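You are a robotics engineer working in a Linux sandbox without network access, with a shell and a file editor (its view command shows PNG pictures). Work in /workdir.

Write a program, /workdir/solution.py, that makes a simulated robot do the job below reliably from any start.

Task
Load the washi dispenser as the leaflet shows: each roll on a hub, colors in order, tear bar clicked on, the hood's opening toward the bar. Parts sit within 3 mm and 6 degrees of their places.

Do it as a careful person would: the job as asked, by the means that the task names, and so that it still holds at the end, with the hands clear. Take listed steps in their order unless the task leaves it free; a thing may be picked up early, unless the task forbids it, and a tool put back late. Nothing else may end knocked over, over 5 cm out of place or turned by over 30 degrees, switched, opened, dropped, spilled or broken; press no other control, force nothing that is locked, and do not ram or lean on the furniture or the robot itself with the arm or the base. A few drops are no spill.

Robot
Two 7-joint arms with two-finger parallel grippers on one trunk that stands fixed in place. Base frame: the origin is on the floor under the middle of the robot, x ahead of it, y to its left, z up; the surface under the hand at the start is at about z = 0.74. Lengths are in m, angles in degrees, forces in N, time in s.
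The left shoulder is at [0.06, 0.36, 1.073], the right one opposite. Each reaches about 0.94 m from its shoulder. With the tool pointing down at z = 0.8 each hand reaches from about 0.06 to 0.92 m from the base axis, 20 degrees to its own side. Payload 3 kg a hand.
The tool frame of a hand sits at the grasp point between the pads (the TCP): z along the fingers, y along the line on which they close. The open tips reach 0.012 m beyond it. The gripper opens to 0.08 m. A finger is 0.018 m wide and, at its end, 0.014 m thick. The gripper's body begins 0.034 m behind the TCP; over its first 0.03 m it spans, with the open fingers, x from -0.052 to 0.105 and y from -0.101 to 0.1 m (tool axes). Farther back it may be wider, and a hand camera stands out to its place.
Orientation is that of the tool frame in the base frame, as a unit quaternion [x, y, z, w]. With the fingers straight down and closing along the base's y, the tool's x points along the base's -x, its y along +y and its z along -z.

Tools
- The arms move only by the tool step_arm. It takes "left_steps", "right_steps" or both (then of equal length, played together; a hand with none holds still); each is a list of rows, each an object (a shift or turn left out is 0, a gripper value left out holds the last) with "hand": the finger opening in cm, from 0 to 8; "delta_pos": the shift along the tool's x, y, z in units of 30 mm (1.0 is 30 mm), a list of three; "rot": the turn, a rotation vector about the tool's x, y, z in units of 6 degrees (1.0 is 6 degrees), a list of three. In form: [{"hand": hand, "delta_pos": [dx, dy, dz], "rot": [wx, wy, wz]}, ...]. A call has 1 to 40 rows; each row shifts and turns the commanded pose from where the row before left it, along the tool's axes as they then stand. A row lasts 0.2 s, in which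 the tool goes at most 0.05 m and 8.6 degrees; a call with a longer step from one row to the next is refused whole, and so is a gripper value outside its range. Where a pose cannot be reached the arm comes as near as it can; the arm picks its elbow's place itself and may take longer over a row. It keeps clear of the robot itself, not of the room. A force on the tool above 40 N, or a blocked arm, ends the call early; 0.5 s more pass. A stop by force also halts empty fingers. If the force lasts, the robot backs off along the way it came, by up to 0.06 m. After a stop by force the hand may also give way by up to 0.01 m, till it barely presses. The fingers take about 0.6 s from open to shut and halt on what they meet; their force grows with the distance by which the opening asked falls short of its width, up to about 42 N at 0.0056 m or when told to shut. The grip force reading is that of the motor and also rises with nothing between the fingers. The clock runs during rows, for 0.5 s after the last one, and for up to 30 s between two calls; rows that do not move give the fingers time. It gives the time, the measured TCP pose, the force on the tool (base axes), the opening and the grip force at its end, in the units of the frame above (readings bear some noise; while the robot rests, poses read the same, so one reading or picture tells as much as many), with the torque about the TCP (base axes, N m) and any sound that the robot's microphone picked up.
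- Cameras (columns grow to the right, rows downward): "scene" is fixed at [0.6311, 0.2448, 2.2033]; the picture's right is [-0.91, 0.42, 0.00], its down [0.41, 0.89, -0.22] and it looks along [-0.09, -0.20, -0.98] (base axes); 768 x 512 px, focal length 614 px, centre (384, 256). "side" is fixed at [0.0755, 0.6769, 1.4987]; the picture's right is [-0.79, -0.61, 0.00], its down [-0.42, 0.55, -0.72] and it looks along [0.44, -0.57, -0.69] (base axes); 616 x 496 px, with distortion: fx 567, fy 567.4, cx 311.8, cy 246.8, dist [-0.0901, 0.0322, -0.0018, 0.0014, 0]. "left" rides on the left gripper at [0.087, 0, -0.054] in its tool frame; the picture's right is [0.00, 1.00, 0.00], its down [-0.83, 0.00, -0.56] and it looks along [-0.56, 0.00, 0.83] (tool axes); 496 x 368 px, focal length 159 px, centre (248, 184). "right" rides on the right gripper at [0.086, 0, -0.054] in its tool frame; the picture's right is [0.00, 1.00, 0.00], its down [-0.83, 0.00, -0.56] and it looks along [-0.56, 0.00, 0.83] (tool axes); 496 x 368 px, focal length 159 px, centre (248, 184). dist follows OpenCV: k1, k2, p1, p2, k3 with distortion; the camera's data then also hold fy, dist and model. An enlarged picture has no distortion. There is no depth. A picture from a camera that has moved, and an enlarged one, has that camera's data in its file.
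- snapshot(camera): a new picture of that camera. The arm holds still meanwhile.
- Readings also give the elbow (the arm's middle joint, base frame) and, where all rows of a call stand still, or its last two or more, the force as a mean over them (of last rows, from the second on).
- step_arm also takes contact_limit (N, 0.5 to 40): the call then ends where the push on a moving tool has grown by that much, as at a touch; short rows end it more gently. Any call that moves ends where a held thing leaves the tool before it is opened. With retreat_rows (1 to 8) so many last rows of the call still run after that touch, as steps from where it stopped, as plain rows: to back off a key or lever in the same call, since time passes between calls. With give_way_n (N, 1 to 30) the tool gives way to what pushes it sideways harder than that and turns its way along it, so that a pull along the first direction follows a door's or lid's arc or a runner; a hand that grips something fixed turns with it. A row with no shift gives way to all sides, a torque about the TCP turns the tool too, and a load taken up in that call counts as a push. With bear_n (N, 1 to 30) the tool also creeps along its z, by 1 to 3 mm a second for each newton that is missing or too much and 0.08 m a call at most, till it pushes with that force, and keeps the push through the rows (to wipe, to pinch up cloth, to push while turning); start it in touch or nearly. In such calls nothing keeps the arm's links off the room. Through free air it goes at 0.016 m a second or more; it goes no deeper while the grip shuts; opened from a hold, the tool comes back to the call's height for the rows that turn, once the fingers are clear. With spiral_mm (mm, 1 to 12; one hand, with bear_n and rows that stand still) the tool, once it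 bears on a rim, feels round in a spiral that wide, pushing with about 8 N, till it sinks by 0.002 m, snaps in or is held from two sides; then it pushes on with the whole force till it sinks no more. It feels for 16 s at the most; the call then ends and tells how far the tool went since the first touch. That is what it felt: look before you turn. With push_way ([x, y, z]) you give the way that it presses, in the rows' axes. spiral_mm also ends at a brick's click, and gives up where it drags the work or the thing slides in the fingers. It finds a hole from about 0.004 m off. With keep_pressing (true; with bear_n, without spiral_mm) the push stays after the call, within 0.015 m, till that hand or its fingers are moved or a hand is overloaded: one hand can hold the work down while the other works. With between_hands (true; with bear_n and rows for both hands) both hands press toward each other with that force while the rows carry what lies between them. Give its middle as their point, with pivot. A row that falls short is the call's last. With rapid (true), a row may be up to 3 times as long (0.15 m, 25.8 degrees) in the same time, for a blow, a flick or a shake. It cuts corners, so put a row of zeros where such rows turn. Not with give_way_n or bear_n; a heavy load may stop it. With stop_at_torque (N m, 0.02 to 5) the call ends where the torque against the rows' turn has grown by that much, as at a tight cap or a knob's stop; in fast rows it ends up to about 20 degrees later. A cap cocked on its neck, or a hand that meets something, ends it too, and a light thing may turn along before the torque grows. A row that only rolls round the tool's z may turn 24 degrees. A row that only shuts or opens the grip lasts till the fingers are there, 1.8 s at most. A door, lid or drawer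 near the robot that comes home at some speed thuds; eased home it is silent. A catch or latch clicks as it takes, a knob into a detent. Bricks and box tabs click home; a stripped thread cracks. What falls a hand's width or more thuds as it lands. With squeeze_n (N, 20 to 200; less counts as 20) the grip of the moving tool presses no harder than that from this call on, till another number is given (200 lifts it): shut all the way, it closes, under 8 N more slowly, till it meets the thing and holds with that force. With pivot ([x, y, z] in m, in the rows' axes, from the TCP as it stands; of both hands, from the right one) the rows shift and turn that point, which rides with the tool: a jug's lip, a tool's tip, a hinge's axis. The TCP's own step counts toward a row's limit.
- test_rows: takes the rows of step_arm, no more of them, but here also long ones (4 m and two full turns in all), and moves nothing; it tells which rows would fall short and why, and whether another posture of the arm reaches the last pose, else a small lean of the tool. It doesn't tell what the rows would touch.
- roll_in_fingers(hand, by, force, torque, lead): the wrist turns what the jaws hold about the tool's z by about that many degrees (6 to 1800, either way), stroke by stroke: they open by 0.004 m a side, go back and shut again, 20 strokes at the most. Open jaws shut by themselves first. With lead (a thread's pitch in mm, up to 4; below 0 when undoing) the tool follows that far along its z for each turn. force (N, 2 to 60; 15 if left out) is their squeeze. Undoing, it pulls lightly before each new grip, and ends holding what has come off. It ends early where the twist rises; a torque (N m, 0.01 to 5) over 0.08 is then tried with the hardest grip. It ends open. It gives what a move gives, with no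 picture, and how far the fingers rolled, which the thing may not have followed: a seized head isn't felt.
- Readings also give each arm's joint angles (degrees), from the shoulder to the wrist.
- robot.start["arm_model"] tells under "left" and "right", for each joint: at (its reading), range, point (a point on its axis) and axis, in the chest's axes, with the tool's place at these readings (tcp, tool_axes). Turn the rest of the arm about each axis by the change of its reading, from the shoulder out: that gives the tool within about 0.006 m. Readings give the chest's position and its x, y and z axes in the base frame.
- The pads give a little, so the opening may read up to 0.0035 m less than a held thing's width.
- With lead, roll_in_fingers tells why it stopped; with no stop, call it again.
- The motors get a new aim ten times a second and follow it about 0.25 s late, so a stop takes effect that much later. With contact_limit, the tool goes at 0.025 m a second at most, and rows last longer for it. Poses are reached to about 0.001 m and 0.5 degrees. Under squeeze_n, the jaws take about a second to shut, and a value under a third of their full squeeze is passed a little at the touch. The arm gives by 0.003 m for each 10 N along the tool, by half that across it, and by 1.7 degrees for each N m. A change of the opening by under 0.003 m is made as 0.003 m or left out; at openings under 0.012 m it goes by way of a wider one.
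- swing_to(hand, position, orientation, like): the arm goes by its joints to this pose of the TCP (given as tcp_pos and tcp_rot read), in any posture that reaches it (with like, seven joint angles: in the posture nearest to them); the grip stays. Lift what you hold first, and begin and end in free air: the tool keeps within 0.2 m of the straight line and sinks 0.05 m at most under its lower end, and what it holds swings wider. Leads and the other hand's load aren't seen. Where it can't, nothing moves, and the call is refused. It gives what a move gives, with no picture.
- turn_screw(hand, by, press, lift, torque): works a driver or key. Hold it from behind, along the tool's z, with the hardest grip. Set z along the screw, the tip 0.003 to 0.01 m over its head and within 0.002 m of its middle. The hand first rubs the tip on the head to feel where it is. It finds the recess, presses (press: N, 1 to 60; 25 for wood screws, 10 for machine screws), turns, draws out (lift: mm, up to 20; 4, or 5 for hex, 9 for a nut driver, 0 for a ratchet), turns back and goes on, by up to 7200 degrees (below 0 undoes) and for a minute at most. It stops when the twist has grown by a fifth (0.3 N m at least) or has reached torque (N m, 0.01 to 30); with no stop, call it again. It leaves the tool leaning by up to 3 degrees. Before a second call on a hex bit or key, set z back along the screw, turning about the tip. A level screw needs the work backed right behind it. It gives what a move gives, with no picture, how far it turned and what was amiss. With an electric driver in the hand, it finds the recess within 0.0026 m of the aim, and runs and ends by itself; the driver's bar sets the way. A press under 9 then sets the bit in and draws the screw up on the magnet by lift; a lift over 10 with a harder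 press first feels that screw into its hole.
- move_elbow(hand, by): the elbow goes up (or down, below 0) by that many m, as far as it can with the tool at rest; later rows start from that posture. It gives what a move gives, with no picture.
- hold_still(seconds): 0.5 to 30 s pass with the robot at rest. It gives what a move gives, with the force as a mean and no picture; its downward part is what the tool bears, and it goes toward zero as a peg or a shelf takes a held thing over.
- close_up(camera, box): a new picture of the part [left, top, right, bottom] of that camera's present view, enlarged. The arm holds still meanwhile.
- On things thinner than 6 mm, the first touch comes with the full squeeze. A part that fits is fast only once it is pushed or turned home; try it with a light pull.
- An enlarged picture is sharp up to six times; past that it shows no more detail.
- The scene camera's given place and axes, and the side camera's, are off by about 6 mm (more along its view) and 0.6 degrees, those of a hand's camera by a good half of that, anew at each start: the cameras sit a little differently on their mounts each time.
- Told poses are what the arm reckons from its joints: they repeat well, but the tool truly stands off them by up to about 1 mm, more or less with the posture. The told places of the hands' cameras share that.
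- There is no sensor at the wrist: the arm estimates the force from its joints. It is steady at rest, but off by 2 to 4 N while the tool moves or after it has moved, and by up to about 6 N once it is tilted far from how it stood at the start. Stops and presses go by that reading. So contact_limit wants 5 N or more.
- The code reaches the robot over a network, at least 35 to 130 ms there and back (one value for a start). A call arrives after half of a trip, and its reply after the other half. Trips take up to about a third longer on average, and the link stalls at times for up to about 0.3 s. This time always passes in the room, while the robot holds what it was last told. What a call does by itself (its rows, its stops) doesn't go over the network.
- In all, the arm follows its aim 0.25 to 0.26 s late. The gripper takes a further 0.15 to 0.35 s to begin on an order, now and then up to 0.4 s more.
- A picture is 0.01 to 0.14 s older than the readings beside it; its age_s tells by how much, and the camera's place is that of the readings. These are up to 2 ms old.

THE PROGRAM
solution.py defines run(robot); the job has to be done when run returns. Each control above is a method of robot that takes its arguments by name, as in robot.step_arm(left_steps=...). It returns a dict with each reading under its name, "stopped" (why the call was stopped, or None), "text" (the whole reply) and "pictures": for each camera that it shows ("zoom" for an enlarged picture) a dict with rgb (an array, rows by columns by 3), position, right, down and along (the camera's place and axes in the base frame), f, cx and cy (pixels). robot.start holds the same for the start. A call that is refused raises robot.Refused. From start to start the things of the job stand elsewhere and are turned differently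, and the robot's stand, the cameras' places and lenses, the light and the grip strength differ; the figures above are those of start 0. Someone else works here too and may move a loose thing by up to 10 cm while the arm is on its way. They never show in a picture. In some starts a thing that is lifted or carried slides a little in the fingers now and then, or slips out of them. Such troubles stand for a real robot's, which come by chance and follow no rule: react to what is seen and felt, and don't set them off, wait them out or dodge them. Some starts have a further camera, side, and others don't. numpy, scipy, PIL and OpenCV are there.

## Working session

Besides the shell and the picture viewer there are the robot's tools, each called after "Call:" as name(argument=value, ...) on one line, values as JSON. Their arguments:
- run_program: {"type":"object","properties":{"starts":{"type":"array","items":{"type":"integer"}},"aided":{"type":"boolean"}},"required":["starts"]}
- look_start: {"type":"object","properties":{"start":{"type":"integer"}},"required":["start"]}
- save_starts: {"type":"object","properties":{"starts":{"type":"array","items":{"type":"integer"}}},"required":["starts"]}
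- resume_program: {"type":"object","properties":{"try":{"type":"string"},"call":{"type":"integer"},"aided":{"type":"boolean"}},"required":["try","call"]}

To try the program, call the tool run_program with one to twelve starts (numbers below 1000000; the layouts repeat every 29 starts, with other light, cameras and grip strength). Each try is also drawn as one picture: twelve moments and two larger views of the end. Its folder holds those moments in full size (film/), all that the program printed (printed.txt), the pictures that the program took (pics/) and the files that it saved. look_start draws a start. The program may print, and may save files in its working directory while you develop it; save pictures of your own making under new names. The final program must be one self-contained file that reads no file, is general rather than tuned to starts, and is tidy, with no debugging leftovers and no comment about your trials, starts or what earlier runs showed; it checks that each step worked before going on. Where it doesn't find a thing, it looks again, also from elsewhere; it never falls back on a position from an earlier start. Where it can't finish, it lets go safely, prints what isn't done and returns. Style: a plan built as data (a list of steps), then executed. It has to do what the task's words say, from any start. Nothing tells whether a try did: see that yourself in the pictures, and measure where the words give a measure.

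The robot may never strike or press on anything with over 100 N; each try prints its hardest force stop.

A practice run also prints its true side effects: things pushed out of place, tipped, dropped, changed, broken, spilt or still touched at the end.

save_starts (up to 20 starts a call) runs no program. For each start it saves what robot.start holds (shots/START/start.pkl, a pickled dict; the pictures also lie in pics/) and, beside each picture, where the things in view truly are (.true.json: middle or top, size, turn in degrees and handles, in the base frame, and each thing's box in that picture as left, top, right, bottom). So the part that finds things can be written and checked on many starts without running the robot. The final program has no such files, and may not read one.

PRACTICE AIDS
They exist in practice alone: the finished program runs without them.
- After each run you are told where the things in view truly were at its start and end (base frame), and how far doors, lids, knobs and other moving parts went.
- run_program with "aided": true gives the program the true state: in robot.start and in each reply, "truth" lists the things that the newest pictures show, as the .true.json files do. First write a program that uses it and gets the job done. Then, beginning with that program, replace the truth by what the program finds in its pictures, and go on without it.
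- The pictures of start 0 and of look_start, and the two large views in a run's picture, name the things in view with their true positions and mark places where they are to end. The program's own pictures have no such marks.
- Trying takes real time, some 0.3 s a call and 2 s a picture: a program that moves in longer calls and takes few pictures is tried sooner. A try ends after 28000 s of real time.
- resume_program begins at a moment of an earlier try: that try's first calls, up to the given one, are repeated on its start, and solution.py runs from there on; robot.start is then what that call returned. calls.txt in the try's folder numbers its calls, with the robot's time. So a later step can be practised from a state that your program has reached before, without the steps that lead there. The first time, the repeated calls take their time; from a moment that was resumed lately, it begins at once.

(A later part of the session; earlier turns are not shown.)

```bash
cd /workdir; cat src/e_parts.py; cat src/h_handling.py
```

```text
# ---------------------------------------------------------------- the parts

def grasp_at(z, pitch=0.0, x=0.0):
    """The tool in a part's frame when the pads hold it at this place (mm), just above their tips."""
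    return tool_at([x * MM, 0, z * MM], 0, pitch) @ shift(z=-6.5 * MM)


def grasp_above(z, pitch=0.0, x=0.0):
    """The grasp whose lowest finger corner stays at this height (mm)."""
    return grasp_at(z + 5.5 * np.cos(np.radians(pitch)) + 9 * abs(np.sin(np.radians(pitch))), pitch, x)


def either_way(*degrees):
    return sorted({sign * value for value in degrees for sign in both(1)})


def lying(height, tilt_degrees, count):
    """Poses at this height (mm) over the table with this tilt, in so many headings."""
    return list(shift(z=TABLE_Z + height * MM) @ turns('z', *np.arange(count) * 360 / count) @ turn('x', tilt_degrees))


def tumbled(heights, tilts):
    """Poses of a round part at all these heights and tilts."""
    return [pose for height in heights for degrees in tilts
            for pose in lying(height, degrees, max(round(24 * np.sin(np.radians(degrees))), 1))]


def rolled(degrees, z):
    """The turn of a long part about its middle line, which runs at this height (mm)."""
    return shift(z=z * MM) @ turn('x', degrees) @ shift(z=-z * MM)


@dataclasses.dataclass(eq=False)
class Kind:
    """How a sort of part is found and held."""
    shape: Shape
    likeness: object              # what makes it stand out from above ...
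    patch: tuple                  # ... as a patch of this length, width and height over the table (mm)
    guesses: list                 # the ways it usually lies
    doubt: tuple                  # how far a first fit may be turned off, about the part's axes (degrees)
    least_share: float            # the share of its edges that a right fit finds ...
    sure_share: float             # ... and that a wrong one does not
    spins: object = ()            # the turns that leave it as it was
    grasps: list = ()
    opening: float = 0.0
    widths: tuple = ()            # the range of openings with the part between the pads
    squeeze: float = 40.0
    lead_in: float = 0.0          # how far the hand comes and goes along its own line instead of straight up
    rests: list = ()              # how it may be set down, with the cost of each way
    after_a_fall: list = ()       # further ways it may lie
    landmark: tuple = (0, 0, 0)   # the place of its patch in its own frame


ANY_SPIN = turns('z', *range(0, 360, 6))
ROLL_FROM_ABOVE = grasp_above(1)
ROLL_ON_EDGE = tool_at([0, 0, -10 * MM], 180, -90) @ shift(z=-4 * MM)
HUB_BY_ITS_AXLE = [turn('y', -90) @ turn('z', yaw) @ grasp_at(0) for yaw in both(90)]
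BAR_FROM_ABOVE = grasp_above(3.5)
BAR_FACES = [rolled(degrees, 4.5) for degrees in (0, -90, 90, 180)]
BAR_BY_ITS_FACES = [face @ grasp_above(2.5, 0, x) for face in BAR_FACES[1:] for x in either_way(15, 30, 45, 60)]
BAR_HOLDS = [*itertools.product(either_way(0, 15, 30), either_way(0, 30, 55)),
             *itertools.product(either_way(30, 48), both(74))]
HOOD_ACROSS = [turn('z', yaw) @ grasp_above(59.5, pitch) for yaw in (0, 180) for pitch in either_way(0, 15, 30)]
HOOD_LENGTHWISE = [turn('z', yaw) @ grasp_above(59.5, pitch) for yaw in both(90) for pitch in both(45)]
HOOD_BY_AN_END_WALL = [shift(x * MM, 0, 6 * MM) @ turn('x', 180) @ tool_at([0, 0, 0], yaw, -45)
                       for x in both(HOOD_X - 1.3) for yaw in both(90)]
# Height (mm), tilt and slope of a hood that has fallen onto the base, onto its side or onto its handle.
HOOD_FALLS = [(21, 0, 0), (38, 0, 11), (38, 20, 0), (58, 0, 0), (58, 20, 0), (45, 0, 22), (39, 90, 0), (33, 90, 0),
              (67, 138, 0), (73, 147, 0), (65, 147, 0), (71, 157, 0), (80, 178, 0)]
HUB_TILTS = 0, 31, 55, 79, 105, 130, 163

BASES = Kind(
    BASE, mintness, patch=(190, 90, 30), guesses=lying(5, 0, 72) + lying(13, 0, 72),
    doubt=(2, 2, 3), least_share=0.27, sure_share=0.33)
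ROLLS = Kind(
    ROLL, vividness, patch=(50, 50, 22), guesses=lying(17, 0, 1) + lying(17, 17, 8) + lying(32, 90, 16),
    doubt=(10, 10, 1), least_share=0.45, sure_share=0.7, spins=ANY_SPIN,
    grasps=[grasp_above(-5, pitch) for pitch in either_way(0, 15, 30, 45, 60, 75)],
    opening=0.056, widths=(0.041, 0.048), squeeze=30,
    rests=[(turn('y', a), abs(a) / 8) for a in either_way(0, 30)],
    after_a_fall=tumbled((18, 32, 47, 62), (0, 20, 38, 56, 73, 90)))
HUBS = Kind(
    HUB, oddness, patch=(30, 30, 25), guesses=tumbled((15, 23.5, 30), HUB_TILTS),
    doubt=(25, 25, 1), least_share=0.43, sure_share=0.56, spins=ANY_SPIN,
    grasps=[grasp_at(9.25, pitch) for pitch in either_way(0, 15, 30, 45, 56)]
    + [grasp_at(5, pitch) for pitch in either_way(70, 85, 100, 115)]
    + [grasp_at(-3, pitch) for pitch in either_way(90, 105, 120, 140, 160)] + HUB_BY_ITS_AXLE,
    opening=0.044, widths=(0.025, 0.037), squeeze=25,
    rests=[(turn('y', a), abs(a) / 15) for a in either_way(31, 79, 110)],
    after_a_fall=tumbled((42, 56, 70), HUB_TILTS))
BARS = Kind(
    BAR, whiteness, patch=(164, 12, 20),
    guesses=lying(12, 0, 90)[:45] + [pose @ rolled(90, 4.5) for pose in lying(14, 0, 90)],
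    doubt=(8, 7, 3), least_share=0.28, sure_share=0.36, spins=turns('z', 0, 180),
    grasps=[face @ grasp_above(3, pitch, x) for face in BAR_FACES for pitch, x in BAR_HOLDS],
    opening=0.023, widths=(0.008, 0.0145), squeeze=42,
    rests=[(face, tilt(face) / 45) for face in BAR_FACES],
    after_a_fall=[pose @ turn('y', slope) for height, slope in ((24, 0), (36, 0), (72, 0), (24, 9), (38, 18))
                  for pose in lying(height, 0, 90)])
HOODS = Kind(
    HOOD, mintness, patch=(42, 16, 75), guesses=lying(7, 0, 72)[:36],
    doubt=(9, 9, 4), least_share=0.22, sure_share=0.3, spins=turns('z', 0),
    grasps=HOOD_ACROSS + HOOD_LENGTHWISE + HOOD_BY_AN_END_WALL,
    opening=0.056, widths=(0.0005, 0.045), squeeze=42, lead_in=0.035,
    rests=[(turn('x', a), abs(a) / 15) for a in either_way(0, 90)], landmark=(0, 0, HANDLE_Z * MM),
    after_a_fall=[pose @ turn('y', slope) for height, lean, slope in HOOD_FALLS for pose in lying(height, lean, 60)])


@dataclasses.dataclass(eq=False)
class Part:
    name: str
    kind: Kind
    seat: object = None         # its place in the frame of the dispenser's base
    pose: object = None         # None while it isn't found
    shape: Shape = None
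    hue: float = 0.0            # of a roll: the colour that its bay asks for
    seen_hue: float = 0.0
    lifted: bool = False        # once it has been in a hand, it may have fallen
    mounted: bool = False
    set_downs: tuple = ()       # where it has been laid down

    def __post_init__(self):
        self.shape = self.kind.shape

    def middle(self):
        return apply(self.pose, self.shape.middle)


# ---------------------------------------------------------------- handling

EASY = 9.0                  # the cost up to which a part is taken as it lies
WAITING = shift(z=-0.06)    # where a hand stands before it takes a part over


def holds(arm, kind):
    return kind.widths[0] < arm.width < kind.widths[1]


def standoff(tool, kind, distance=HOVER):
    """The pose so far along the way on which a hand comes to a part, and leaves it again."""
    return hover(tool @ shift(z=-kind.lead_in), max(distance - kind.lead_in, 0))


def take(bench, choice, sequel, grasps, earlier=()):
    """Picks a part up, after measuring it from close by."""
    part, arm, kind = choice.part, choice.arm, choice.part.kind
    for _ in range(4):
        tool = part.pose @ choice.spin @ choice.grasp
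        bench.travel(arm, standoff(tool, kind), kind.opening, then=[tool])
        inspect(bench, arm, part, earlier)
        choice = bench.choose([part], [arm], grasps, sequel, near=arm.pose)
        if choice is None:
            return False
        tool = part.pose @ choice.spin @ choice.grasp
        distance, turned = apart(standoff(tool, kind), arm.pose)
        if distance < 0.012 and turned < 10:
            break
    else:
        raise Trouble(f'the {part.name} looks different each time')
    arm.settle(standoff(tool, kind, 0.025))
    if arm.feel(tool) > 2.5 * MM:
        raise Trouble(f'the fingers met something on the way to the {part.name}')
    arm.settle(tool, 0.6 * MM)
    arm.grip(0, kind.squeeze)
    if not holds(arm, kind):
        raise Trouble(f'the fingers missed the {part.name}')
    arm.load, arm.grasp, part.lifted, part.mounted = part, choice.grasp, True, False
    if part.shape is ROLL_WITH_HUB_UP:
        part.shape = ROLL_ON_HUB
    arm.move(hover(arm.pose))
    return True


def measure_load(bench, arm):
    """Finds how the part now sits between the pads, where it may have slid or turned."""
    part = arm.load
    if not holds(arm, part.kind):
        raise Trouble(f'the {part.name} has left the fingers')
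    view = bench.look(arm, part.shape.surroundings(part.pose, 0.01), part)
    held = inverse(arm.grasp)
    rough = search(part.shape, [view], part.pose, 6, (3, 12, 1), arm.pose).pose
    slid = moved(held, change_between(held, inverse(arm.pose) @ rough) * [1, 0, 1, 0, 1, 0])
    belief = stiffness((1.5, 0.3, 1.5), (1.5, 3, 0.5), arm.pose)
    fit = likelier(*(refine(part.shape, [view], arm.pose @ start, belief) for start in (held, slid)))
    if fit.share < 0.6 * part.kind.least_share:
        raise Trouble(f'the {part.name} does not sit in the fingers as it should')
    part.pose, arm.grasp = fit.pose, inverse(fit.pose) @ arm.pose


def let_go(arm, opening):
    """Opens the fingers and draws them up and away."""
    kind, arm.load, arm.grasp = arm.load.kind, None, None
    arm.grip(opening)
    arm.move(standoff(arm.pose, kind, 0), standoff(arm.pose, kind))


def resting_places(bench, part, rests):
    """Poses in which a part could be set down on the board, and their costs."""
    points, spot_costs = bench.free_spots(part)
    stale = [sum(np.linalg.norm(point[:2] - place[:2]) < 0.04 for place in part.set_downs) for point in points]
    corners, poses, costs = part.kind.shape.solids.corners, [], []
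    for rest, rest_cost in rests:
        height = BOARD_Z - apply(rest, corners)[:, 2].min()
        for point, cost in zip(points, spot_costs + np.multiply(stale, 3)):
            poses.append(shift(*point[:2], height) @ turns('z', *range(0, 360, 15)) @ rest)
            costs.append(np.full(len(poses[-1]), cost + rest_cost))
    poses, costs = np.concatenate(poses), np.concatenate(costs)
    bounds = part.kind.shape.bulk.corners
    inside = bench.margin_on_board(apply(poses, bounds)).min(axis=-1) > 0.006
    return poses[inside], costs[inside]


def resting_place(bench, arm, part, grasp, places):
    """The best of these places for a part held so: (cost, pose)."""
    poses, costs = places
    tools, obstacles = poses @ grasp, bench.obstacles(part)

    def crowding(i):
        gap = gap_to(obstacles, part.shape.bulk, poses[i]) / MM
        cost = bench.crowding(tools[i], part.kind.opening, obstacles) + 3 * ramp(gap, 25, 6) if gap > 6 else np.inf
        if part.kind is BARS:  # it will have to be taken by its middle
            cost += min(bench.crowding(on_board(poses[i]) @ BAR_FROM_ABOVE, BARS.opening, obstacles), 15)
        return cost

    cost, i = lightest(costs + bench.effort(arm, tools, part.kind.opening), crowding)
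    return cost, None if i is None else poses[i]


def set_down(bench, arm):
    """Lays what a hand holds on a free spot of the board."""
    part = arm.load
    as_it_hangs = (FINGERS_DOWN @ inverse(arm.grasp)) * [1, 1, 1, 0] + np.diag([0, 0, 0, 1])
    places = resting_places(bench, part, [*part.kind.rests, (as_it_hangs, 12)])
    _, place = resting_place(bench, arm, part, arm.grasp, places)
    if place is None:
        raise Trouble(f'there is no place for the {part.name}')
    bench.travel(arm, hover(place @ arm.grasp), then=[place @ arm.grasp])
    with contextlib.suppress(Trouble):
        measure_load(bench, arm)
    arm.settle(hover(place @ arm.grasp, 0.04), 2 * MM)
    if arm.feel(raised(place @ arm.grasp, -0.3 * MM)) > 12 * MM:
        raise Trouble(f'the {part.name} met something on its way down')
    if part.shape is ROLL_ON_HUB and tilt(part.pose) < 45:
        part.shape = ROLL_WITH_HUB_UP
    part.set_downs += (part.middle(),)
    let_go(arm, part.kind.opening)
    if part.shape.turned:
        settled = min(part.kind.guesses, key=lambda pose: angle(pose[:3, 2], part.pose[:3, 2]))
        part.pose[:3, :3] = settled[:3, :3]
    inspect(bench, arm, part, millimetres=10)


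def carry_off(bench, parts, earlier=()):
    """Moves one of these parts to where it lies well, by the very fingertips if need be; tells whether it could."""
    kind = parts[0].kind
    places = resting_places(bench, parts[0], kind.rests)

    def sequel(arm, grasp):
        return resting_place(bench, arm, parts[0], grasp, places)[0]

    shallow = [grasp @ shift(z=-3.5 * MM) for grasp in kind.grasps]
    for grasps, limit in (kind.grasps, EASY), (kind.grasps + shallow, np.inf):
        choice = bench.choose(parts, bench.arms, grasps, sequel)
        if choice is not None and choice.cost < limit and take(bench, choice, sequel, grasps, earlier):
            set_down(bench, choice.arm)
            return True
    return False


def poise_over(bench, part):
    """Brings the tips of one hand's shut fingers just over the top of a part; gives that hand."""
    top = apply(part.pose, part.shape.solids.corners)[:, 2].max()
    tools = np.array([tool_at([*part.middle()[:2], top + 0.017], yaw) for yaw in range(0, 360, 15)])
    ways = [(*bench.easiest(arm, tools, 0, bench.obstacles(part)), arm) for arm in bench.arms]
    _, i, arm = min(ways, key=lambda way: way[0])
    if i is None:
        raise Trouble(f'no hand can get at the {part.name}')
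    bench.travel(arm, hover(tools[i]), 0.0, then=[tools[i]])
    inspect(bench, arm, part)
    arm.settle(shift(*(part.middle() - tools[i][:3, 3])[:2]) @ tools[i])
    return arm


def drag_clear(bench, part):
    """Slides a part that the fingers can't get round into the open, under their tips."""
    obstacles, corners = bench.obstacles(part), apply(part.pose, part.shape.solids.corners)
    if bench.height(corners).min() > 4 * MM:
        raise Trouble(f'no hand can get at the {part.name}')

    def room(way):
        gaps = [gap_to(obstacles, part.shape.bulk, shift(*way * share) @ part.pose) for share in (0.25, 0.5, 1)]
        return sum(gaps) + min(bench.margin_on_board(corners + way).min(), 0)

    way, arm = max(ring(0.05, 0, sides=12), key=room), poise_over(bench, part)
    arm.feel(raised(arm.pose, -0.012), 6, step=0.002)
    arm.send(arm.rows([shift(*way) @ arm.pose], 0.004, 3.0), bear_n=6)
    arm.move(hover(arm.pose), opening=part.kind.opening)
    part.pose = shift(*way) @ part.pose
    inspect(bench, arm, part, millimetres=10)


def ferry(bench, parts, earlier=()):
    """Moves one of these parts to where both hands can get at it, or else what lies in its way."""
    def gap(other):
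        return min(gap_to([(other.shape.bulk, other.pose)], part.shape.bulk, part.pose) for part in parts)

    if not carry_off(bench, parts, earlier):
        loose = [part for part in bench.parts if part.kind.grasps and part.pose is not None and not part.mounted]
        near = min(0.07, gap(bench.base) + 0.02)
        neighbours = sorted((part for part in loose if part not in parts and gap(part) < near), key=gap)
        if not any(carry_off(bench, [part]) for part in neighbours):
            drag_clear(bench, parts[0])


def meeting_place(bench, giver, grasp, opening):
    """Where a part is best passed on to the other hand, so that the two hands form a V over the board."""
    part, taker = giver.load, bench.other(giver)
    backs = -giver.grasp[:3, 2], -grasp[:3, 2]
    up, left = unit(backs[0] + backs[1]), giver.sign * unit(backs[0] - backs[1])
    meeting = shift(*part.shape.middle)
    meeting[:3, :3] = np.column_stack([np.cross(left, up), left, up])
    points, spot_costs = bench.free_spots(part)
    options = box(range(len(points)), (0.12, 0.16), either_way(0, 15, 30))
    poses = np.array([shift(*points[int(i)] + height * UP) @ turn('z', yaw) for i, height, yaw in options])
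    poses = poses @ inverse(meeting)
    costs = spot_costs[options[:, 0].astype(int)] / 2 + options[:, 1] / 0.04 + (options[:, 2] / 30) ** 2
    obstacles, holds_at = bench.obstacles(part), ((giver, giver.grasp), (taker, grasp), (taker, grasp @ WAITING))
    _, i = lightest(costs + sum(arm.strain(poses @ hold) + arm.ill_luck(poses @ hold) for arm, hold in holds_at),
                    lambda i: sum(bench.crowding(poses[i] @ hold, opening, obstacles) for _, hold in holds_at))
    if i is None:
        raise Trouble('the hands have no place to meet')
    return poses[i]


def hand_over(bench, giver, grasp):
    """Passes a part to the other hand, which takes it with this grasp; gives that hand."""
    part, taker, opening = giver.load, bench.other(giver), giver.load.kind.opening + 0.005
    bench.travel(giver, meeting_place(bench, giver, grasp, opening) @ giver.grasp)
    measure_load(bench, giver)
    if gap_to(giver.hand(), PALM, part.pose @ grasp) < 3 * MM:
        raise Trouble(f'the {part.name} has turned too far in the fingers')
    bench.travel(taker, part.pose @ grasp @ WAITING, opening, then=[part.pose @ grasp], alone=False)
    view = bench.look(taker, part.shape.surroundings(part.pose, 0.01), part)
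    fit = search(part.shape, [view], part.pose, 5, (2, 2, 2))
    if fit.share < 0.7 * part.kind.least_share:
        raise Trouble(f'the other hand does not see the {part.name}')
    gap = gap_to(giver.hand()[:1], finger_solids(round(opening / MM)), part.pose @ grasp)
    for clearance in 3 * MM, 4.5 * MM:
        hold = raised(grasp, min(gap - clearance, 0))
        taker.settle(fit.pose @ hold @ shift(z=-0.04))
        if taker.feel(fit.pose @ hold) < 3 * MM:
            break
    else:
        raise Trouble('the hands met too early')
    taker.settle(fit.pose @ hold, 0.6 * MM)
    taker.grip(0, part.kind.squeeze)
    if not holds(taker, part.kind):
        raise Trouble(f'the other hand missed the {part.name}')
    taker.load, taker.grasp, giver.load, giver.grasp = part, hold, None, None
    giver.grip(opening)
    giver.move(giver.pose @ shift(z=-0.08))
    return taker


def vantage(bench, arm, fixture, seat, height):
    """A tool pose near this height over the seat, from which the load does not hide the seat."""
    part, place, obstacles = arm.load, fixture.pose @ seat, bench.obstacles(arm.load)
    points = apply(fixture.pose, fixture.shape.points[::6])
    points = points[part.shape.bulk.distance(apply(inverse(place), points)) < 0.02]
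    offsets = box(*[np.linspace(-0.14, 0.14, 15)] * 2, (0, 0.04))
    tools = np.array([shift(*offset + height * UP) for offset in offsets]) @ place @ arm.grasp
    lens = arm.lens.behind([(solids, inverse(arm.pose) @ pose)
                            for solids, pose in [*arm.hand(), (part.shape.solids, part.pose)]])
    shown = np.array([lens.sees(apply(inverse(tool), points)).mean() for tool in tools])

    def crowding(i):
        gap = gap_to(obstacles, part.shape.bulk, tools[i] @ inverse(arm.grasp))
        return bench.crowding(tools[i], arm.width, obstacles) if gap > 0.01 else np.inf

    _, i = lightest(np.linalg.norm(offsets, axis=1) / 0.04 + 10 * ramp(shown, 0.7, 0.2) + arm.strain(tools), crowding)
    if i is None:
        raise Trouble(f'the {arm.side} arm has no place to look from')
    return tools[i]


def line_up(bench, arm, fixture, seat, height):
    """Measures the fixture, then the load, and brings the load to this height over its seat."""
    part = arm.load
    bench.travel(arm, vantage(bench, arm, fixture, seat, height + 0.02))
    track(bench, fixture, [bench.look(arm, part.shape.surroundings(fixture.pose @ seat, 0.025))])
    bench.travel(arm, raised(fixture.pose @ seat @ arm.grasp, height + 0.02), then=[fixture.pose @ seat @ arm.grasp])
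    for _ in range(3):
        measure_load(bench, arm)
        seated = fixture.pose @ seat @ arm.grasp
        if bench.crowding(seated, arm.width, bench.obstacles(part, fixture, *bench.rolls)) == np.inf:
            raise Trouble(f'the {part.name} has turned too far in the fingers')
        near = apart(arm.pose, raised(seated, height))[0] < 3 * MM
        arm.settle(raised(seated, height))
        if near:
            break


def lower(bench, arm, fixture, seat, height, stages, tolerance):
    """Lowers the load into its seat by these (x, z) stages in mm; if stopped, lines it up and swerves more."""
    for swerve in 1, 1.5, 2:
        line_up(bench, arm, fixture, seat, height)
        goal, above, axes = fixture.pose @ seat @ arm.grasp, arm.pose, turn('z', heading(fixture.pose))
        if all(arm.feel(shift(*apply(axes, [swerve * x, 0, z]) * MM) @ goal) < tolerance for x, z in stages):
            return goal
        arm.move(above)
    raise Trouble(f'the {arm.load.name} does not go into its place')
```

```bash
cd /workdir; cat src/f_bench.py; cat src/i_job.py
```

```text
# ---------------------------------------------------------------- the bench, and moving over it

HOVER = 0.055
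Choice = collections.namedtuple('Choice', 'cost part arm grasp spin')


def hover(tools, height=HOVER):
    """Poses that far above these, along a way on which the open fingers pass what lies between them."""
    closing = tools[..., :3, 1]
    result = np.array(tools)
    result[..., :3, 3] += height * unit(UP - closing[..., 2:] * closing)
    return result


def lightest(costs, surcharge):
    """The least sum of a known cost and a surcharge that is dear to work out: (sum, index)."""
    best = np.inf, None
    for i in np.argsort(costs):
        if costs[i] >= best[0]:
            break
        total = costs[i] + surcharge(i)
        if total < best[0]:
            best = total, i
    return best


def gap_to(obstacles, solids, pose):
    back = inverse(pose)
    return min((solids.gap(other, back @ place) for other, place in obstacles), default=1.0)


class Bench:
    """What is known of the things on the table, and where a hand can go among them."""

    def __init__(self, robot):
        self.arms = [Arm(robot, 'left'), Arm(robot, 'right')]
        self.board = self.leaflet = None
        self.base = Part('base', BASES)
        self.rolls = [Part(f'roll {number}', ROLLS, bay) for number, bay in enumerate(BAYS, 1)]
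        self.hubs = [Part('hub', HUBS) for _ in BAYS]
        self.bar = Part('tear bar', BARS, shift(0, RAIL_Y * MM, RAIL_Z * MM))
        self.hood = Part('hood', HOODS, shift(0, AXLE_Y * MM, (PLATE_Z + 0.7) * MM))
        self.parts = [self.base, *self.rolls, self.hood, self.bar, *self.hubs]
        self.surveys, self.up_to_date = 0, False

    def other(self, arm):
        return self.arms[1 - self.arms.index(arm)]

    def loads(self):
        return [arm.load for arm in self.arms if arm.load]

    def place_base(self, pose):
        self.base.pose = on_board(pose)
        for part in self.parts:
            if part.mounted:
                part.pose = self.base.pose @ part.seat

    def things(self, but):
        fixtures = [(BOARD, self.board), (LEAFLET, self.leaflet)]
        return [(shape, pose) for shape, pose in fixtures + [(p.shape, p.pose) for p in self.parts if p not in but]
                if pose is not None]

    def obstacles(self, *but):
        return [(shape.bulk, pose) for shape, pose in self.things(but)]

    def focus(self, view, *subjects):
        """The view with everything but the subjects standing in its way. The clear hood does so only in a hand."""
        things = self.things(subjects if self.hood in self.loads() else [*subjects, self.hood])
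        return view.behind([(shape.solids, pose) for shape, pose in things if shape is not BOARD])

    def look(self, arm, points, *subjects):
        return self.focus(arm.look(points, self.other(arm)), *subjects)

    def margin_on_board(self, points):
        """How far inside the board's outline these points lie."""
        local = apply(inverse(self.board), points)
        return np.minimum(BOARD_X * MM - np.abs(local[..., 0]), BOARD_Y * MM - np.abs(local[..., 1]))

    def height(self, points):
        """The height of these points over the board or the table."""
        return points[..., 2] - np.where(self.margin_on_board(points) > -2 * MM, BOARD_Z, TABLE_Z)

    def sunk(self, part):
        """How far a part seems to lie below what it rests on, as it does when an arm's told pose is off."""
        corners = apply(part.pose, part.shape.solids.corners)
        floor = np.where(self.margin_on_board(corners) > 3 * MM, BOARD_Z, TABLE_Z)
        return np.clip((floor - corners[:, 2]).max(), 0, 5 * MM)

    def effort(self, arm, tools, opening):
        """The cost of coming down to these tool poses, as far as it doesn't depend on things nearby."""
        lean, slant = angle(tools[:, :3, 2], -UP), 90 - angle(tools[:, :3, 1], UP)
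        costs = np.maximum(arm.strain(tools), arm.strain(hover(tools))) + (lean / 30) ** 2 + (slant / 9) ** 2
        for solids, least in ((finger_solids(round(opening / MM)), 1.2 * MM), (PALM, 6 * MM)):
            costs[self.height(apply(tools, solids.corners)).min(axis=-1) < least] = np.inf
        return np.where(lean < 62, costs + arm.ill_luck(tools), np.inf)

    @staticmethod
    def crowding(tool, opening, obstacles):
        """The cost of how near the hand comes to other things; infinite where it could touch them."""
        cost = 0
        for solids, least, ample in ((finger_solids(round(opening / MM)), 1.5, 8), (PALM, 5, 20)):
            gap = gap_to(obstacles, solids, tool) / MM
            if gap < least:
                return np.inf
            cost += 4 * ramp(gap, ample, least) ** 2
        return cost

    def easiest(self, arm, tools, opening, obstacles, costs=0.0):
        """Of these tool poses, the one that is best to go to: (cost, index)."""
        return lightest(costs + self.effort(arm, tools, opening), lambda i: self.crowding(tools[i], opening, obstacles))

    def choose(self, parts, arms, grasps, sequel, near=None):
        """The best way to take one of the parts, counting the cost of what is to follow; None if there is none."""
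        choices = []
        for arm, grasp in itertools.product(arms, grasps):
            follow_up = None
            for part in parts:
                tools = raised(part.pose, self.sunk(part)) @ part.kind.spins @ grasp
                costs = 0.0 if near is None else angle(tools[:, :3, 0], near[:3, 0]) / 15
                cost, i = self.easiest(arm, tools, part.kind.opening, self.obstacles(part), costs)
                if i is not None:
                    follow_up = sequel(arm, grasp) if follow_up is None else follow_up
                    choices.append(Choice(cost + follow_up, part, arm, grasp, part.kind.spins[i]))
        return min((choice for choice in choices if choice.cost < np.inf), key=lambda choice: choice.cost, default=None)

    def free_spots(self, *but):
        """Places on the board with room around them, best where both arms reach: (points, costs)."""
        points = apply(self.board, box(np.arange(-340, 341, 20), np.arange(-110, 111, 20), [4]) * MM)
        room = self.margin_on_board(points) + 0.01
        for solids, pose in self.obstacles(*but):
            room = np.minimum(room, solids.distance(apply(inverse(pose), points)))
        costs = np.where(room > 0.028, 5 * ramp(room, 0.075, 0.028) ** 2, np.inf)
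        for arm in self.arms:
            costs += np.minimum(arm.strain(np.array([tool_at(point + 0.05 * UP) for point in points])), 8)
        best = np.argsort(costs)[:24]
        return points[best], costs[best]

    @staticmethod
    def routes(arm, goal):
        if np.linalg.norm((goal - arm.pose)[:2, 3]) < 0.015 and apart(arm.pose, goal)[1] < 10:
            yield [goal]
        for height in TABLE_Z + np.array([0.13, 0.19, 0.27]):
            up, over = (raised(pose, max(height - pose[2, 3], 0)) for pose in (arm.pose, goal))
            yield [up, over, goal]
            middle = (up[:3, 3] + over[:3, 3]) / 2
            for yaw in heading(goal @ FINGERS_DOWN), 0:
                yield [up, tool_at([min(middle[0], 0.5), middle[1], max(middle[2], height)], yaw), over, goal]

    def travel(self, arm, goal, opening=None, then=(), alone=True):
        """Takes a hand to the goal over everything on the table, with the other arm out of the way."""
        if alone:
            self.park(self.other(arm))
        obstacles = self.obstacles(arm.load) + self.other(arm).hand()
        bodies = [(finger_solids(round(max(opening or 0, arm.width) / MM)), np.eye(4)), (PALM, np.eye(4))]
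        bodies += [(arm.load.shape.bulk, inverse(arm.grasp))] if arm.load else []

        def gap(tool):
            return min(gap_to(obstacles, solids, tool @ place) for solids, place in bodies)

        needed = min(0.015, gap(arm.pose) - 2 * MM, gap(goal) - 2 * MM)
        routes = [(path, arm.poses_along(path, 0.02, 8.0)) for path in self.routes(arm, goal)]
        for path, poses in sorted(routes, key=lambda route: np.sum(arm.strain(route[1]) > 6)):
            if all(gap(pose) >= needed for pose in poses) and arm.can_follow([*path, *then]):
                return arm.move(*path, opening=opening)
        if arm.wound() and goal is not arm.rest and not arm.parked():
            self.park(arm)
            return self.travel(arm, goal, opening, then, alone)
        arm.mishaps.append(goal)
        raise Trouble(f'the {arm.side} arm has no way to its goal')

    def park(self, arm):
        if not arm.parked():
            self.travel(arm, arm.rest, alone=False)
        for _ in range(3):
            if arm.wound():
                arm.unwind()

    def go_and_see(self, arm, target, yaw):
        """Brings a hand camera to where it looks down on the target, as nearly along this yaw as it can."""
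        options = box(range(-90, 91, 15), either_way(0, 12, 24), either_way(0, 15))
        views = np.array([tool_at(target, yaw + turned, pitch) @ turn('x', roll) for turned, pitch, roll in options])
        distances = np.array([0.11, 0.15, 0.2])
        tools = np.concatenate([views @ shift(0.02, 0, -distance) for distance in distances])
        costs = np.add.outer(distances / 0.04, (options[:, 0] / 25) ** 2).ravel()
        costs[apply(tools, finger_solids(80).corners)[..., 2].min(axis=-1) < BOARD_Z + 0.09] = np.inf
        _, i = self.easiest(arm, tools, 0.08, self.obstacles(), costs)
        if i is None:
            raise Trouble(f'the {arm.side} arm has no place to look from')
        self.travel(arm, tools[i], 0.08)


# ---------------------------------------------------------------- the job

def worth_taking(choice):
    """An awkward grasp is used only when moving the part has not made it easier."""
    return choice is not None and (choice.cost < EASY or len(choice.part.set_downs) > 0)


def seat_cost(bench, arm, part, seats, grasp):
    """The best of these seats on the base for a part held so: (cost, index)."""
    tools = bench.base.pose @ np.array(seats) @ grasp
    return bench.easiest(arm, tools, part.kind.widths[1], bench.obstacles(part, bench.base, *bench.rolls))


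def hub_seats(grasp):
    """Poses of a hub in its roll's frame: on the board, or as deep as the fingertips allow."""
    tips = apply(grasp, finger_solids(34).corners)[:, 2].min()
    return shift(z=max(6.8 * MM, 9.6 * MM - tips)) @ ANY_SPIN


def insert_hub(bench, roll):
    """Lays the roll flat within reach and lowers a hub into it."""
    hubs = [hub for hub in bench.hubs if hub.pose is not None]
    require(roll, *(hubs or bench.hubs))
    grasps = [grasp for grasp in HUBS.grasps if angle(grasp[:3, 2], -UP) < 60]

    def seating(arm, grasp):
        return bench.easiest(arm, roll.pose @ hub_seats(grasp) @ grasp, HUBS.opening, bench.obstacles(roll, arm.load))

    def sequel(arm, grasp):
        return seating(arm, grasp)[0]

    if tilt(roll.pose) > 5 or (not roll.set_downs and max(sequel(arm, grasp_at(9.25)) for arm in bench.arms) > 4):
        return ferry(bench, [roll])
    choice = bench.choose(hubs, bench.arms, grasps, sequel)
    if not worth_taking(choice):
        return ferry(bench, hubs)
    if not take(bench, choice, sequel, grasps):
        return
    arm, hub = choice.arm, choice.part
    seat = hub_seats(arm.grasp)[seating(arm, arm.grasp)[1]]
    lower(bench, arm, roll, seat, 0.02, [(0, 0)], 3 * MM)
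    hub.pose, roll.shape = None, ROLL_WITH_HUB_UP
    let_go(arm, HUBS.opening)
    view = inspect(bench, arm, roll)
    roll.shape, _ = recognise_roll([view], roll.pose)
    if roll.shape is ROLL:
        raise Trouble(f'the hub is not in {roll.name}')


def hang_roll(bench, roll):
    """Takes a roll with its hub, stands it on edge in the other hand and lowers it into its bay."""
    require(roll)
    if in_place(bench, roll, roll.pose, 7, 20):
        if confirm_mounted(bench, roll, look_from_both_sides(bench, roll, heading(bench.base.pose))):
            return
    grasps = [ROLL_FROM_ABOVE, ROLL_ON_EDGE]

    def sequel(arm, grasp):
        last = bench.other(arm) if grasp is ROLL_FROM_ABOVE else arm
        return seat_cost(bench, last, roll, [roll.seat], ROLL_ON_EDGE)[0]

    choice = bench.choose([roll], bench.arms, grasps, sequel)
    if not worth_taking(choice):
        return ferry(bench, [roll])
    if not take(bench, choice, sequel, grasps):
        return
    arm = choice.arm
    if arm.grasp is ROLL_FROM_ABOVE:
        arm = hand_over(bench, arm, ROLL_ON_EDGE)
    past_the_post = [(-1.3, 27.5), (-1.3, 19)]  # the flange of the loose hub may stand out
    lower(bench, arm, bench.base, roll.seat, 0.036, past_the_post + [(0.3, 17), (0.3, 0.3)], 4 * MM)
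    let_go(arm, 0.052)
    confirm_mounted(bench, roll, [bench.look(arm, roll.shape.surroundings(roll.pose, 0.02))])


def turn_bar_over(bench, bar, views):
    """Gives a bar that lies on its side or back a quarter turn by passing it to the other hand."""
    def sequel(_, grasp):
        return abs(abs(grasp[0, 3]) - 0.03) / 0.015

    choice = bench.choose([bar], bench.arms, BAR_BY_ITS_FACES, sequel)
    if not worth_taking(choice):
        return ferry(bench, [bar], views)
    if not take(bench, choice, sequel, BAR_BY_ITS_FACES, views):
        return
    held = choice.arm.grasp
    face = rolled(90 if held[2, 2] > 0.5 else 0, 4.5)
    taker = hand_over(bench, choice.arm, face @ grasp_above(3, 0, held[0, 3] / MM - 60 * np.sign(held[0, 3])))
    set_down(bench, taker)


def press_home(arm, bar, start):
    """Presses down from this pose until the tear bar is heard to snap onto its pegs."""
    for force in 32, 38:
        arm.feel(raised(start, -0.02), force, step=0.001)
        arm.move(start)
        if any(word in sound for sound in arm.sounds for word in ('snap', 'click')):
            bar.mounted = True
            return
    raise Trouble('the tear bar does not click')


def click_bar(bench, bar):
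    """Sets the tear bar on its two pegs and presses it home."""
    require(bar)
    views = examine(bench, bar)
    for arm in bench.arms:
        arm.sounds.clear()
    if tilt(bar.pose) > 45:
        return turn_bar_over(bench, bar, views)
    if any(in_place(bench, bar, pose, 4.5, 6) for pose in bar.pose @ BARS.spins):  # fallen onto its pegs
        arm = poise_over(bench, bar)
        press_home(arm, bar, arm.pose)
        return arm.move(hover(arm.pose))
    seats = bar.seat @ BARS.spins

    def sequel(arm, grasp):
        return seat_cost(bench, arm, bar, seats, grasp)[0]

    choice = bench.choose([bar], bench.arms, [BAR_FROM_ABOVE], sequel)
    if not worth_taking(choice):
        return ferry(bench, [bar], views)
    if not take(bench, choice, sequel, [BAR_FROM_ABOVE], views):
        return
    arm = choice.arm
    seat = seats[seat_cost(bench, arm, bar, seats, arm.grasp)[1]]
    press_home(arm, bar, lower(bench, arm, bench.base, seat, 0.012, [(0, 0)], 5 * MM))
    let_go(arm, 0.0155)


def put_hood_on(bench, hood):
    """Lowers the hood over the rolls, its opening toward the tear bar."""
    require(hood)
    views = examine(bench, hood)
    if in_place(bench, hood, hood.pose, 7, 20) and confirm_mounted(bench, hood, views):
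        return

    def sequel(arm, grasp):
        return seat_cost(bench, arm, hood, [hood.seat], grasp)[0]

    grasps = [grasp for grasp in HOOD_ACROSS if grasp[2, 0] > -0.4]  # from lower down, the hood hides the base
    choice = bench.choose([hood], bench.arms, grasps, sequel)
    if not worth_taking(choice):
        return ferry(bench, [hood], views)
    if not take(bench, choice, sequel, grasps, views):
        return
    lower(bench, choice.arm, bench.base, hood.seat, 0.06, [(0, 12), (0, -0.3)], 4.5 * MM)
    let_go(choice.arm, HOODS.opening)
    confirm_mounted(bench, hood, look_from_both_sides(bench, hood, heading(hood.pose) + 90))


def empty_hands(bench):
    """Sets down what an interrupted step left in a hand."""
    for arm in bench.arms:
        if arm.load:
            set_down(bench, arm)


def release(bench):
    """Where a load can't be taken anywhere: lowers it until it touches, and lets go."""
    for arm in bench.arms:
        if arm.load:
            arm.feel(raised(arm.pose, TABLE_Z + 0.012 - arm.pose[2, 3]))
            let_go(arm, arm.load.kind.opening)


def withdraw(bench):
    """After a mishap: notes it, frees empty fingers and draws the hands back."""
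    bench.up_to_date = False
    for arm in sorted(bench.arms, key=lambda arm: arm.load is not None):
        if arm.load:
            arm.grip(0, arm.load.kind.squeeze)
        if arm.load and not holds(arm, arm.load.kind):
            arm.load.pose[2, 3] = BOARD_Z + 0.015  # it is first looked for right below
            arm.load = arm.grasp = None
        if arm.pose[2, 3] < TABLE_Z + 0.22:
            arm.mishaps.append(arm.pose)
            if not arm.load:
                arm.grip(min(arm.width + 0.006, 0.08))
            high = arm.pose[2, 3] > TABLE_Z + 0.11
            arm.send(arm.rows([arm.pose @ shift(z=-0.06) if high else hover(arm.pose, 0.07)], 0.02, 6.0))


def calibrate_cameras(bench):
    survey(bench, [BASES])
    for arm in bench.arms:
        if not arm.calibrated:
            calibrate_camera(bench, arm)


def clear_hands(bench):
    for arm in bench.arms:
        bench.park(arm)


Step = collections.namedtuple('Step', 'name action subjects done tries', defaults=[4])


def make_plan(bench):
    """The steps of the job, and those that end the work whether or not the job is done."""
    def mounting(name, action, part):
        return Step(name, action, [part], lambda: part.mounted, 12)

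    emptying = Step('empty the hands', empty_hands, [], lambda: not bench.loads())
    job = [Step('find the board', find_board, [], lambda: bench.board is not None, 2),
           Step('read the leaflet', read_leaflet, [], lambda: bench.leaflet is not None, 2),
           Step('calibrate the hand cameras', calibrate_cameras, [], lambda: all(a.calibrated for a in bench.arms)),
           emptying,
           Step('find the parts', survey, [], lambda: bench.up_to_date)]
    for roll in bench.rolls:
        job += [Step(f'put a hub into {roll.name}', insert_hub, [roll], lambda roll=roll: roll.shape is not ROLL, 12),
                mounting(f'hang {roll.name} in its bay', hang_roll, roll)]
    job += [mounting('click the tear bar on', click_bar, bench.bar),
            mounting('put the hood on', put_hood_on, bench.hood)]
    ending = [emptying, Step('let go', release, [], emptying.done),
              Step('take the hands away', clear_hands, [], lambda: all(arm.parked() for arm in bench.arms))]
    return job, ending


def execute(bench, plan, refused):
    """Always works on the first step that is not done, until one has used up its tries."""
    tries = collections.Counter()
    while (step := next((step for step in plan if not step.done()), None)) and tries[step.name] < step.tries:
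        try:
            step.action(bench, *step.subjects)
        except (Trouble, refused) as trouble:
            print(f'{step.name}: {trouble}')
            with contextlib.suppress(refused):
                withdraw(bench)
        tries[step.name] = 0 if step.done() else tries[step.name] + 1


def run(robot):
    bench = Bench(robot)
    job, ending = make_plan(bench)
    execute(bench, job, robot.Refused)
    for step in ending:
        execute(bench, [step], robot.Refused)
    undone = [step.name for step in job + ending[1:] if not step.done()]
    print('Not done: ' + '; '.join(undone) if undone else 'The dispenser is loaded.')
```

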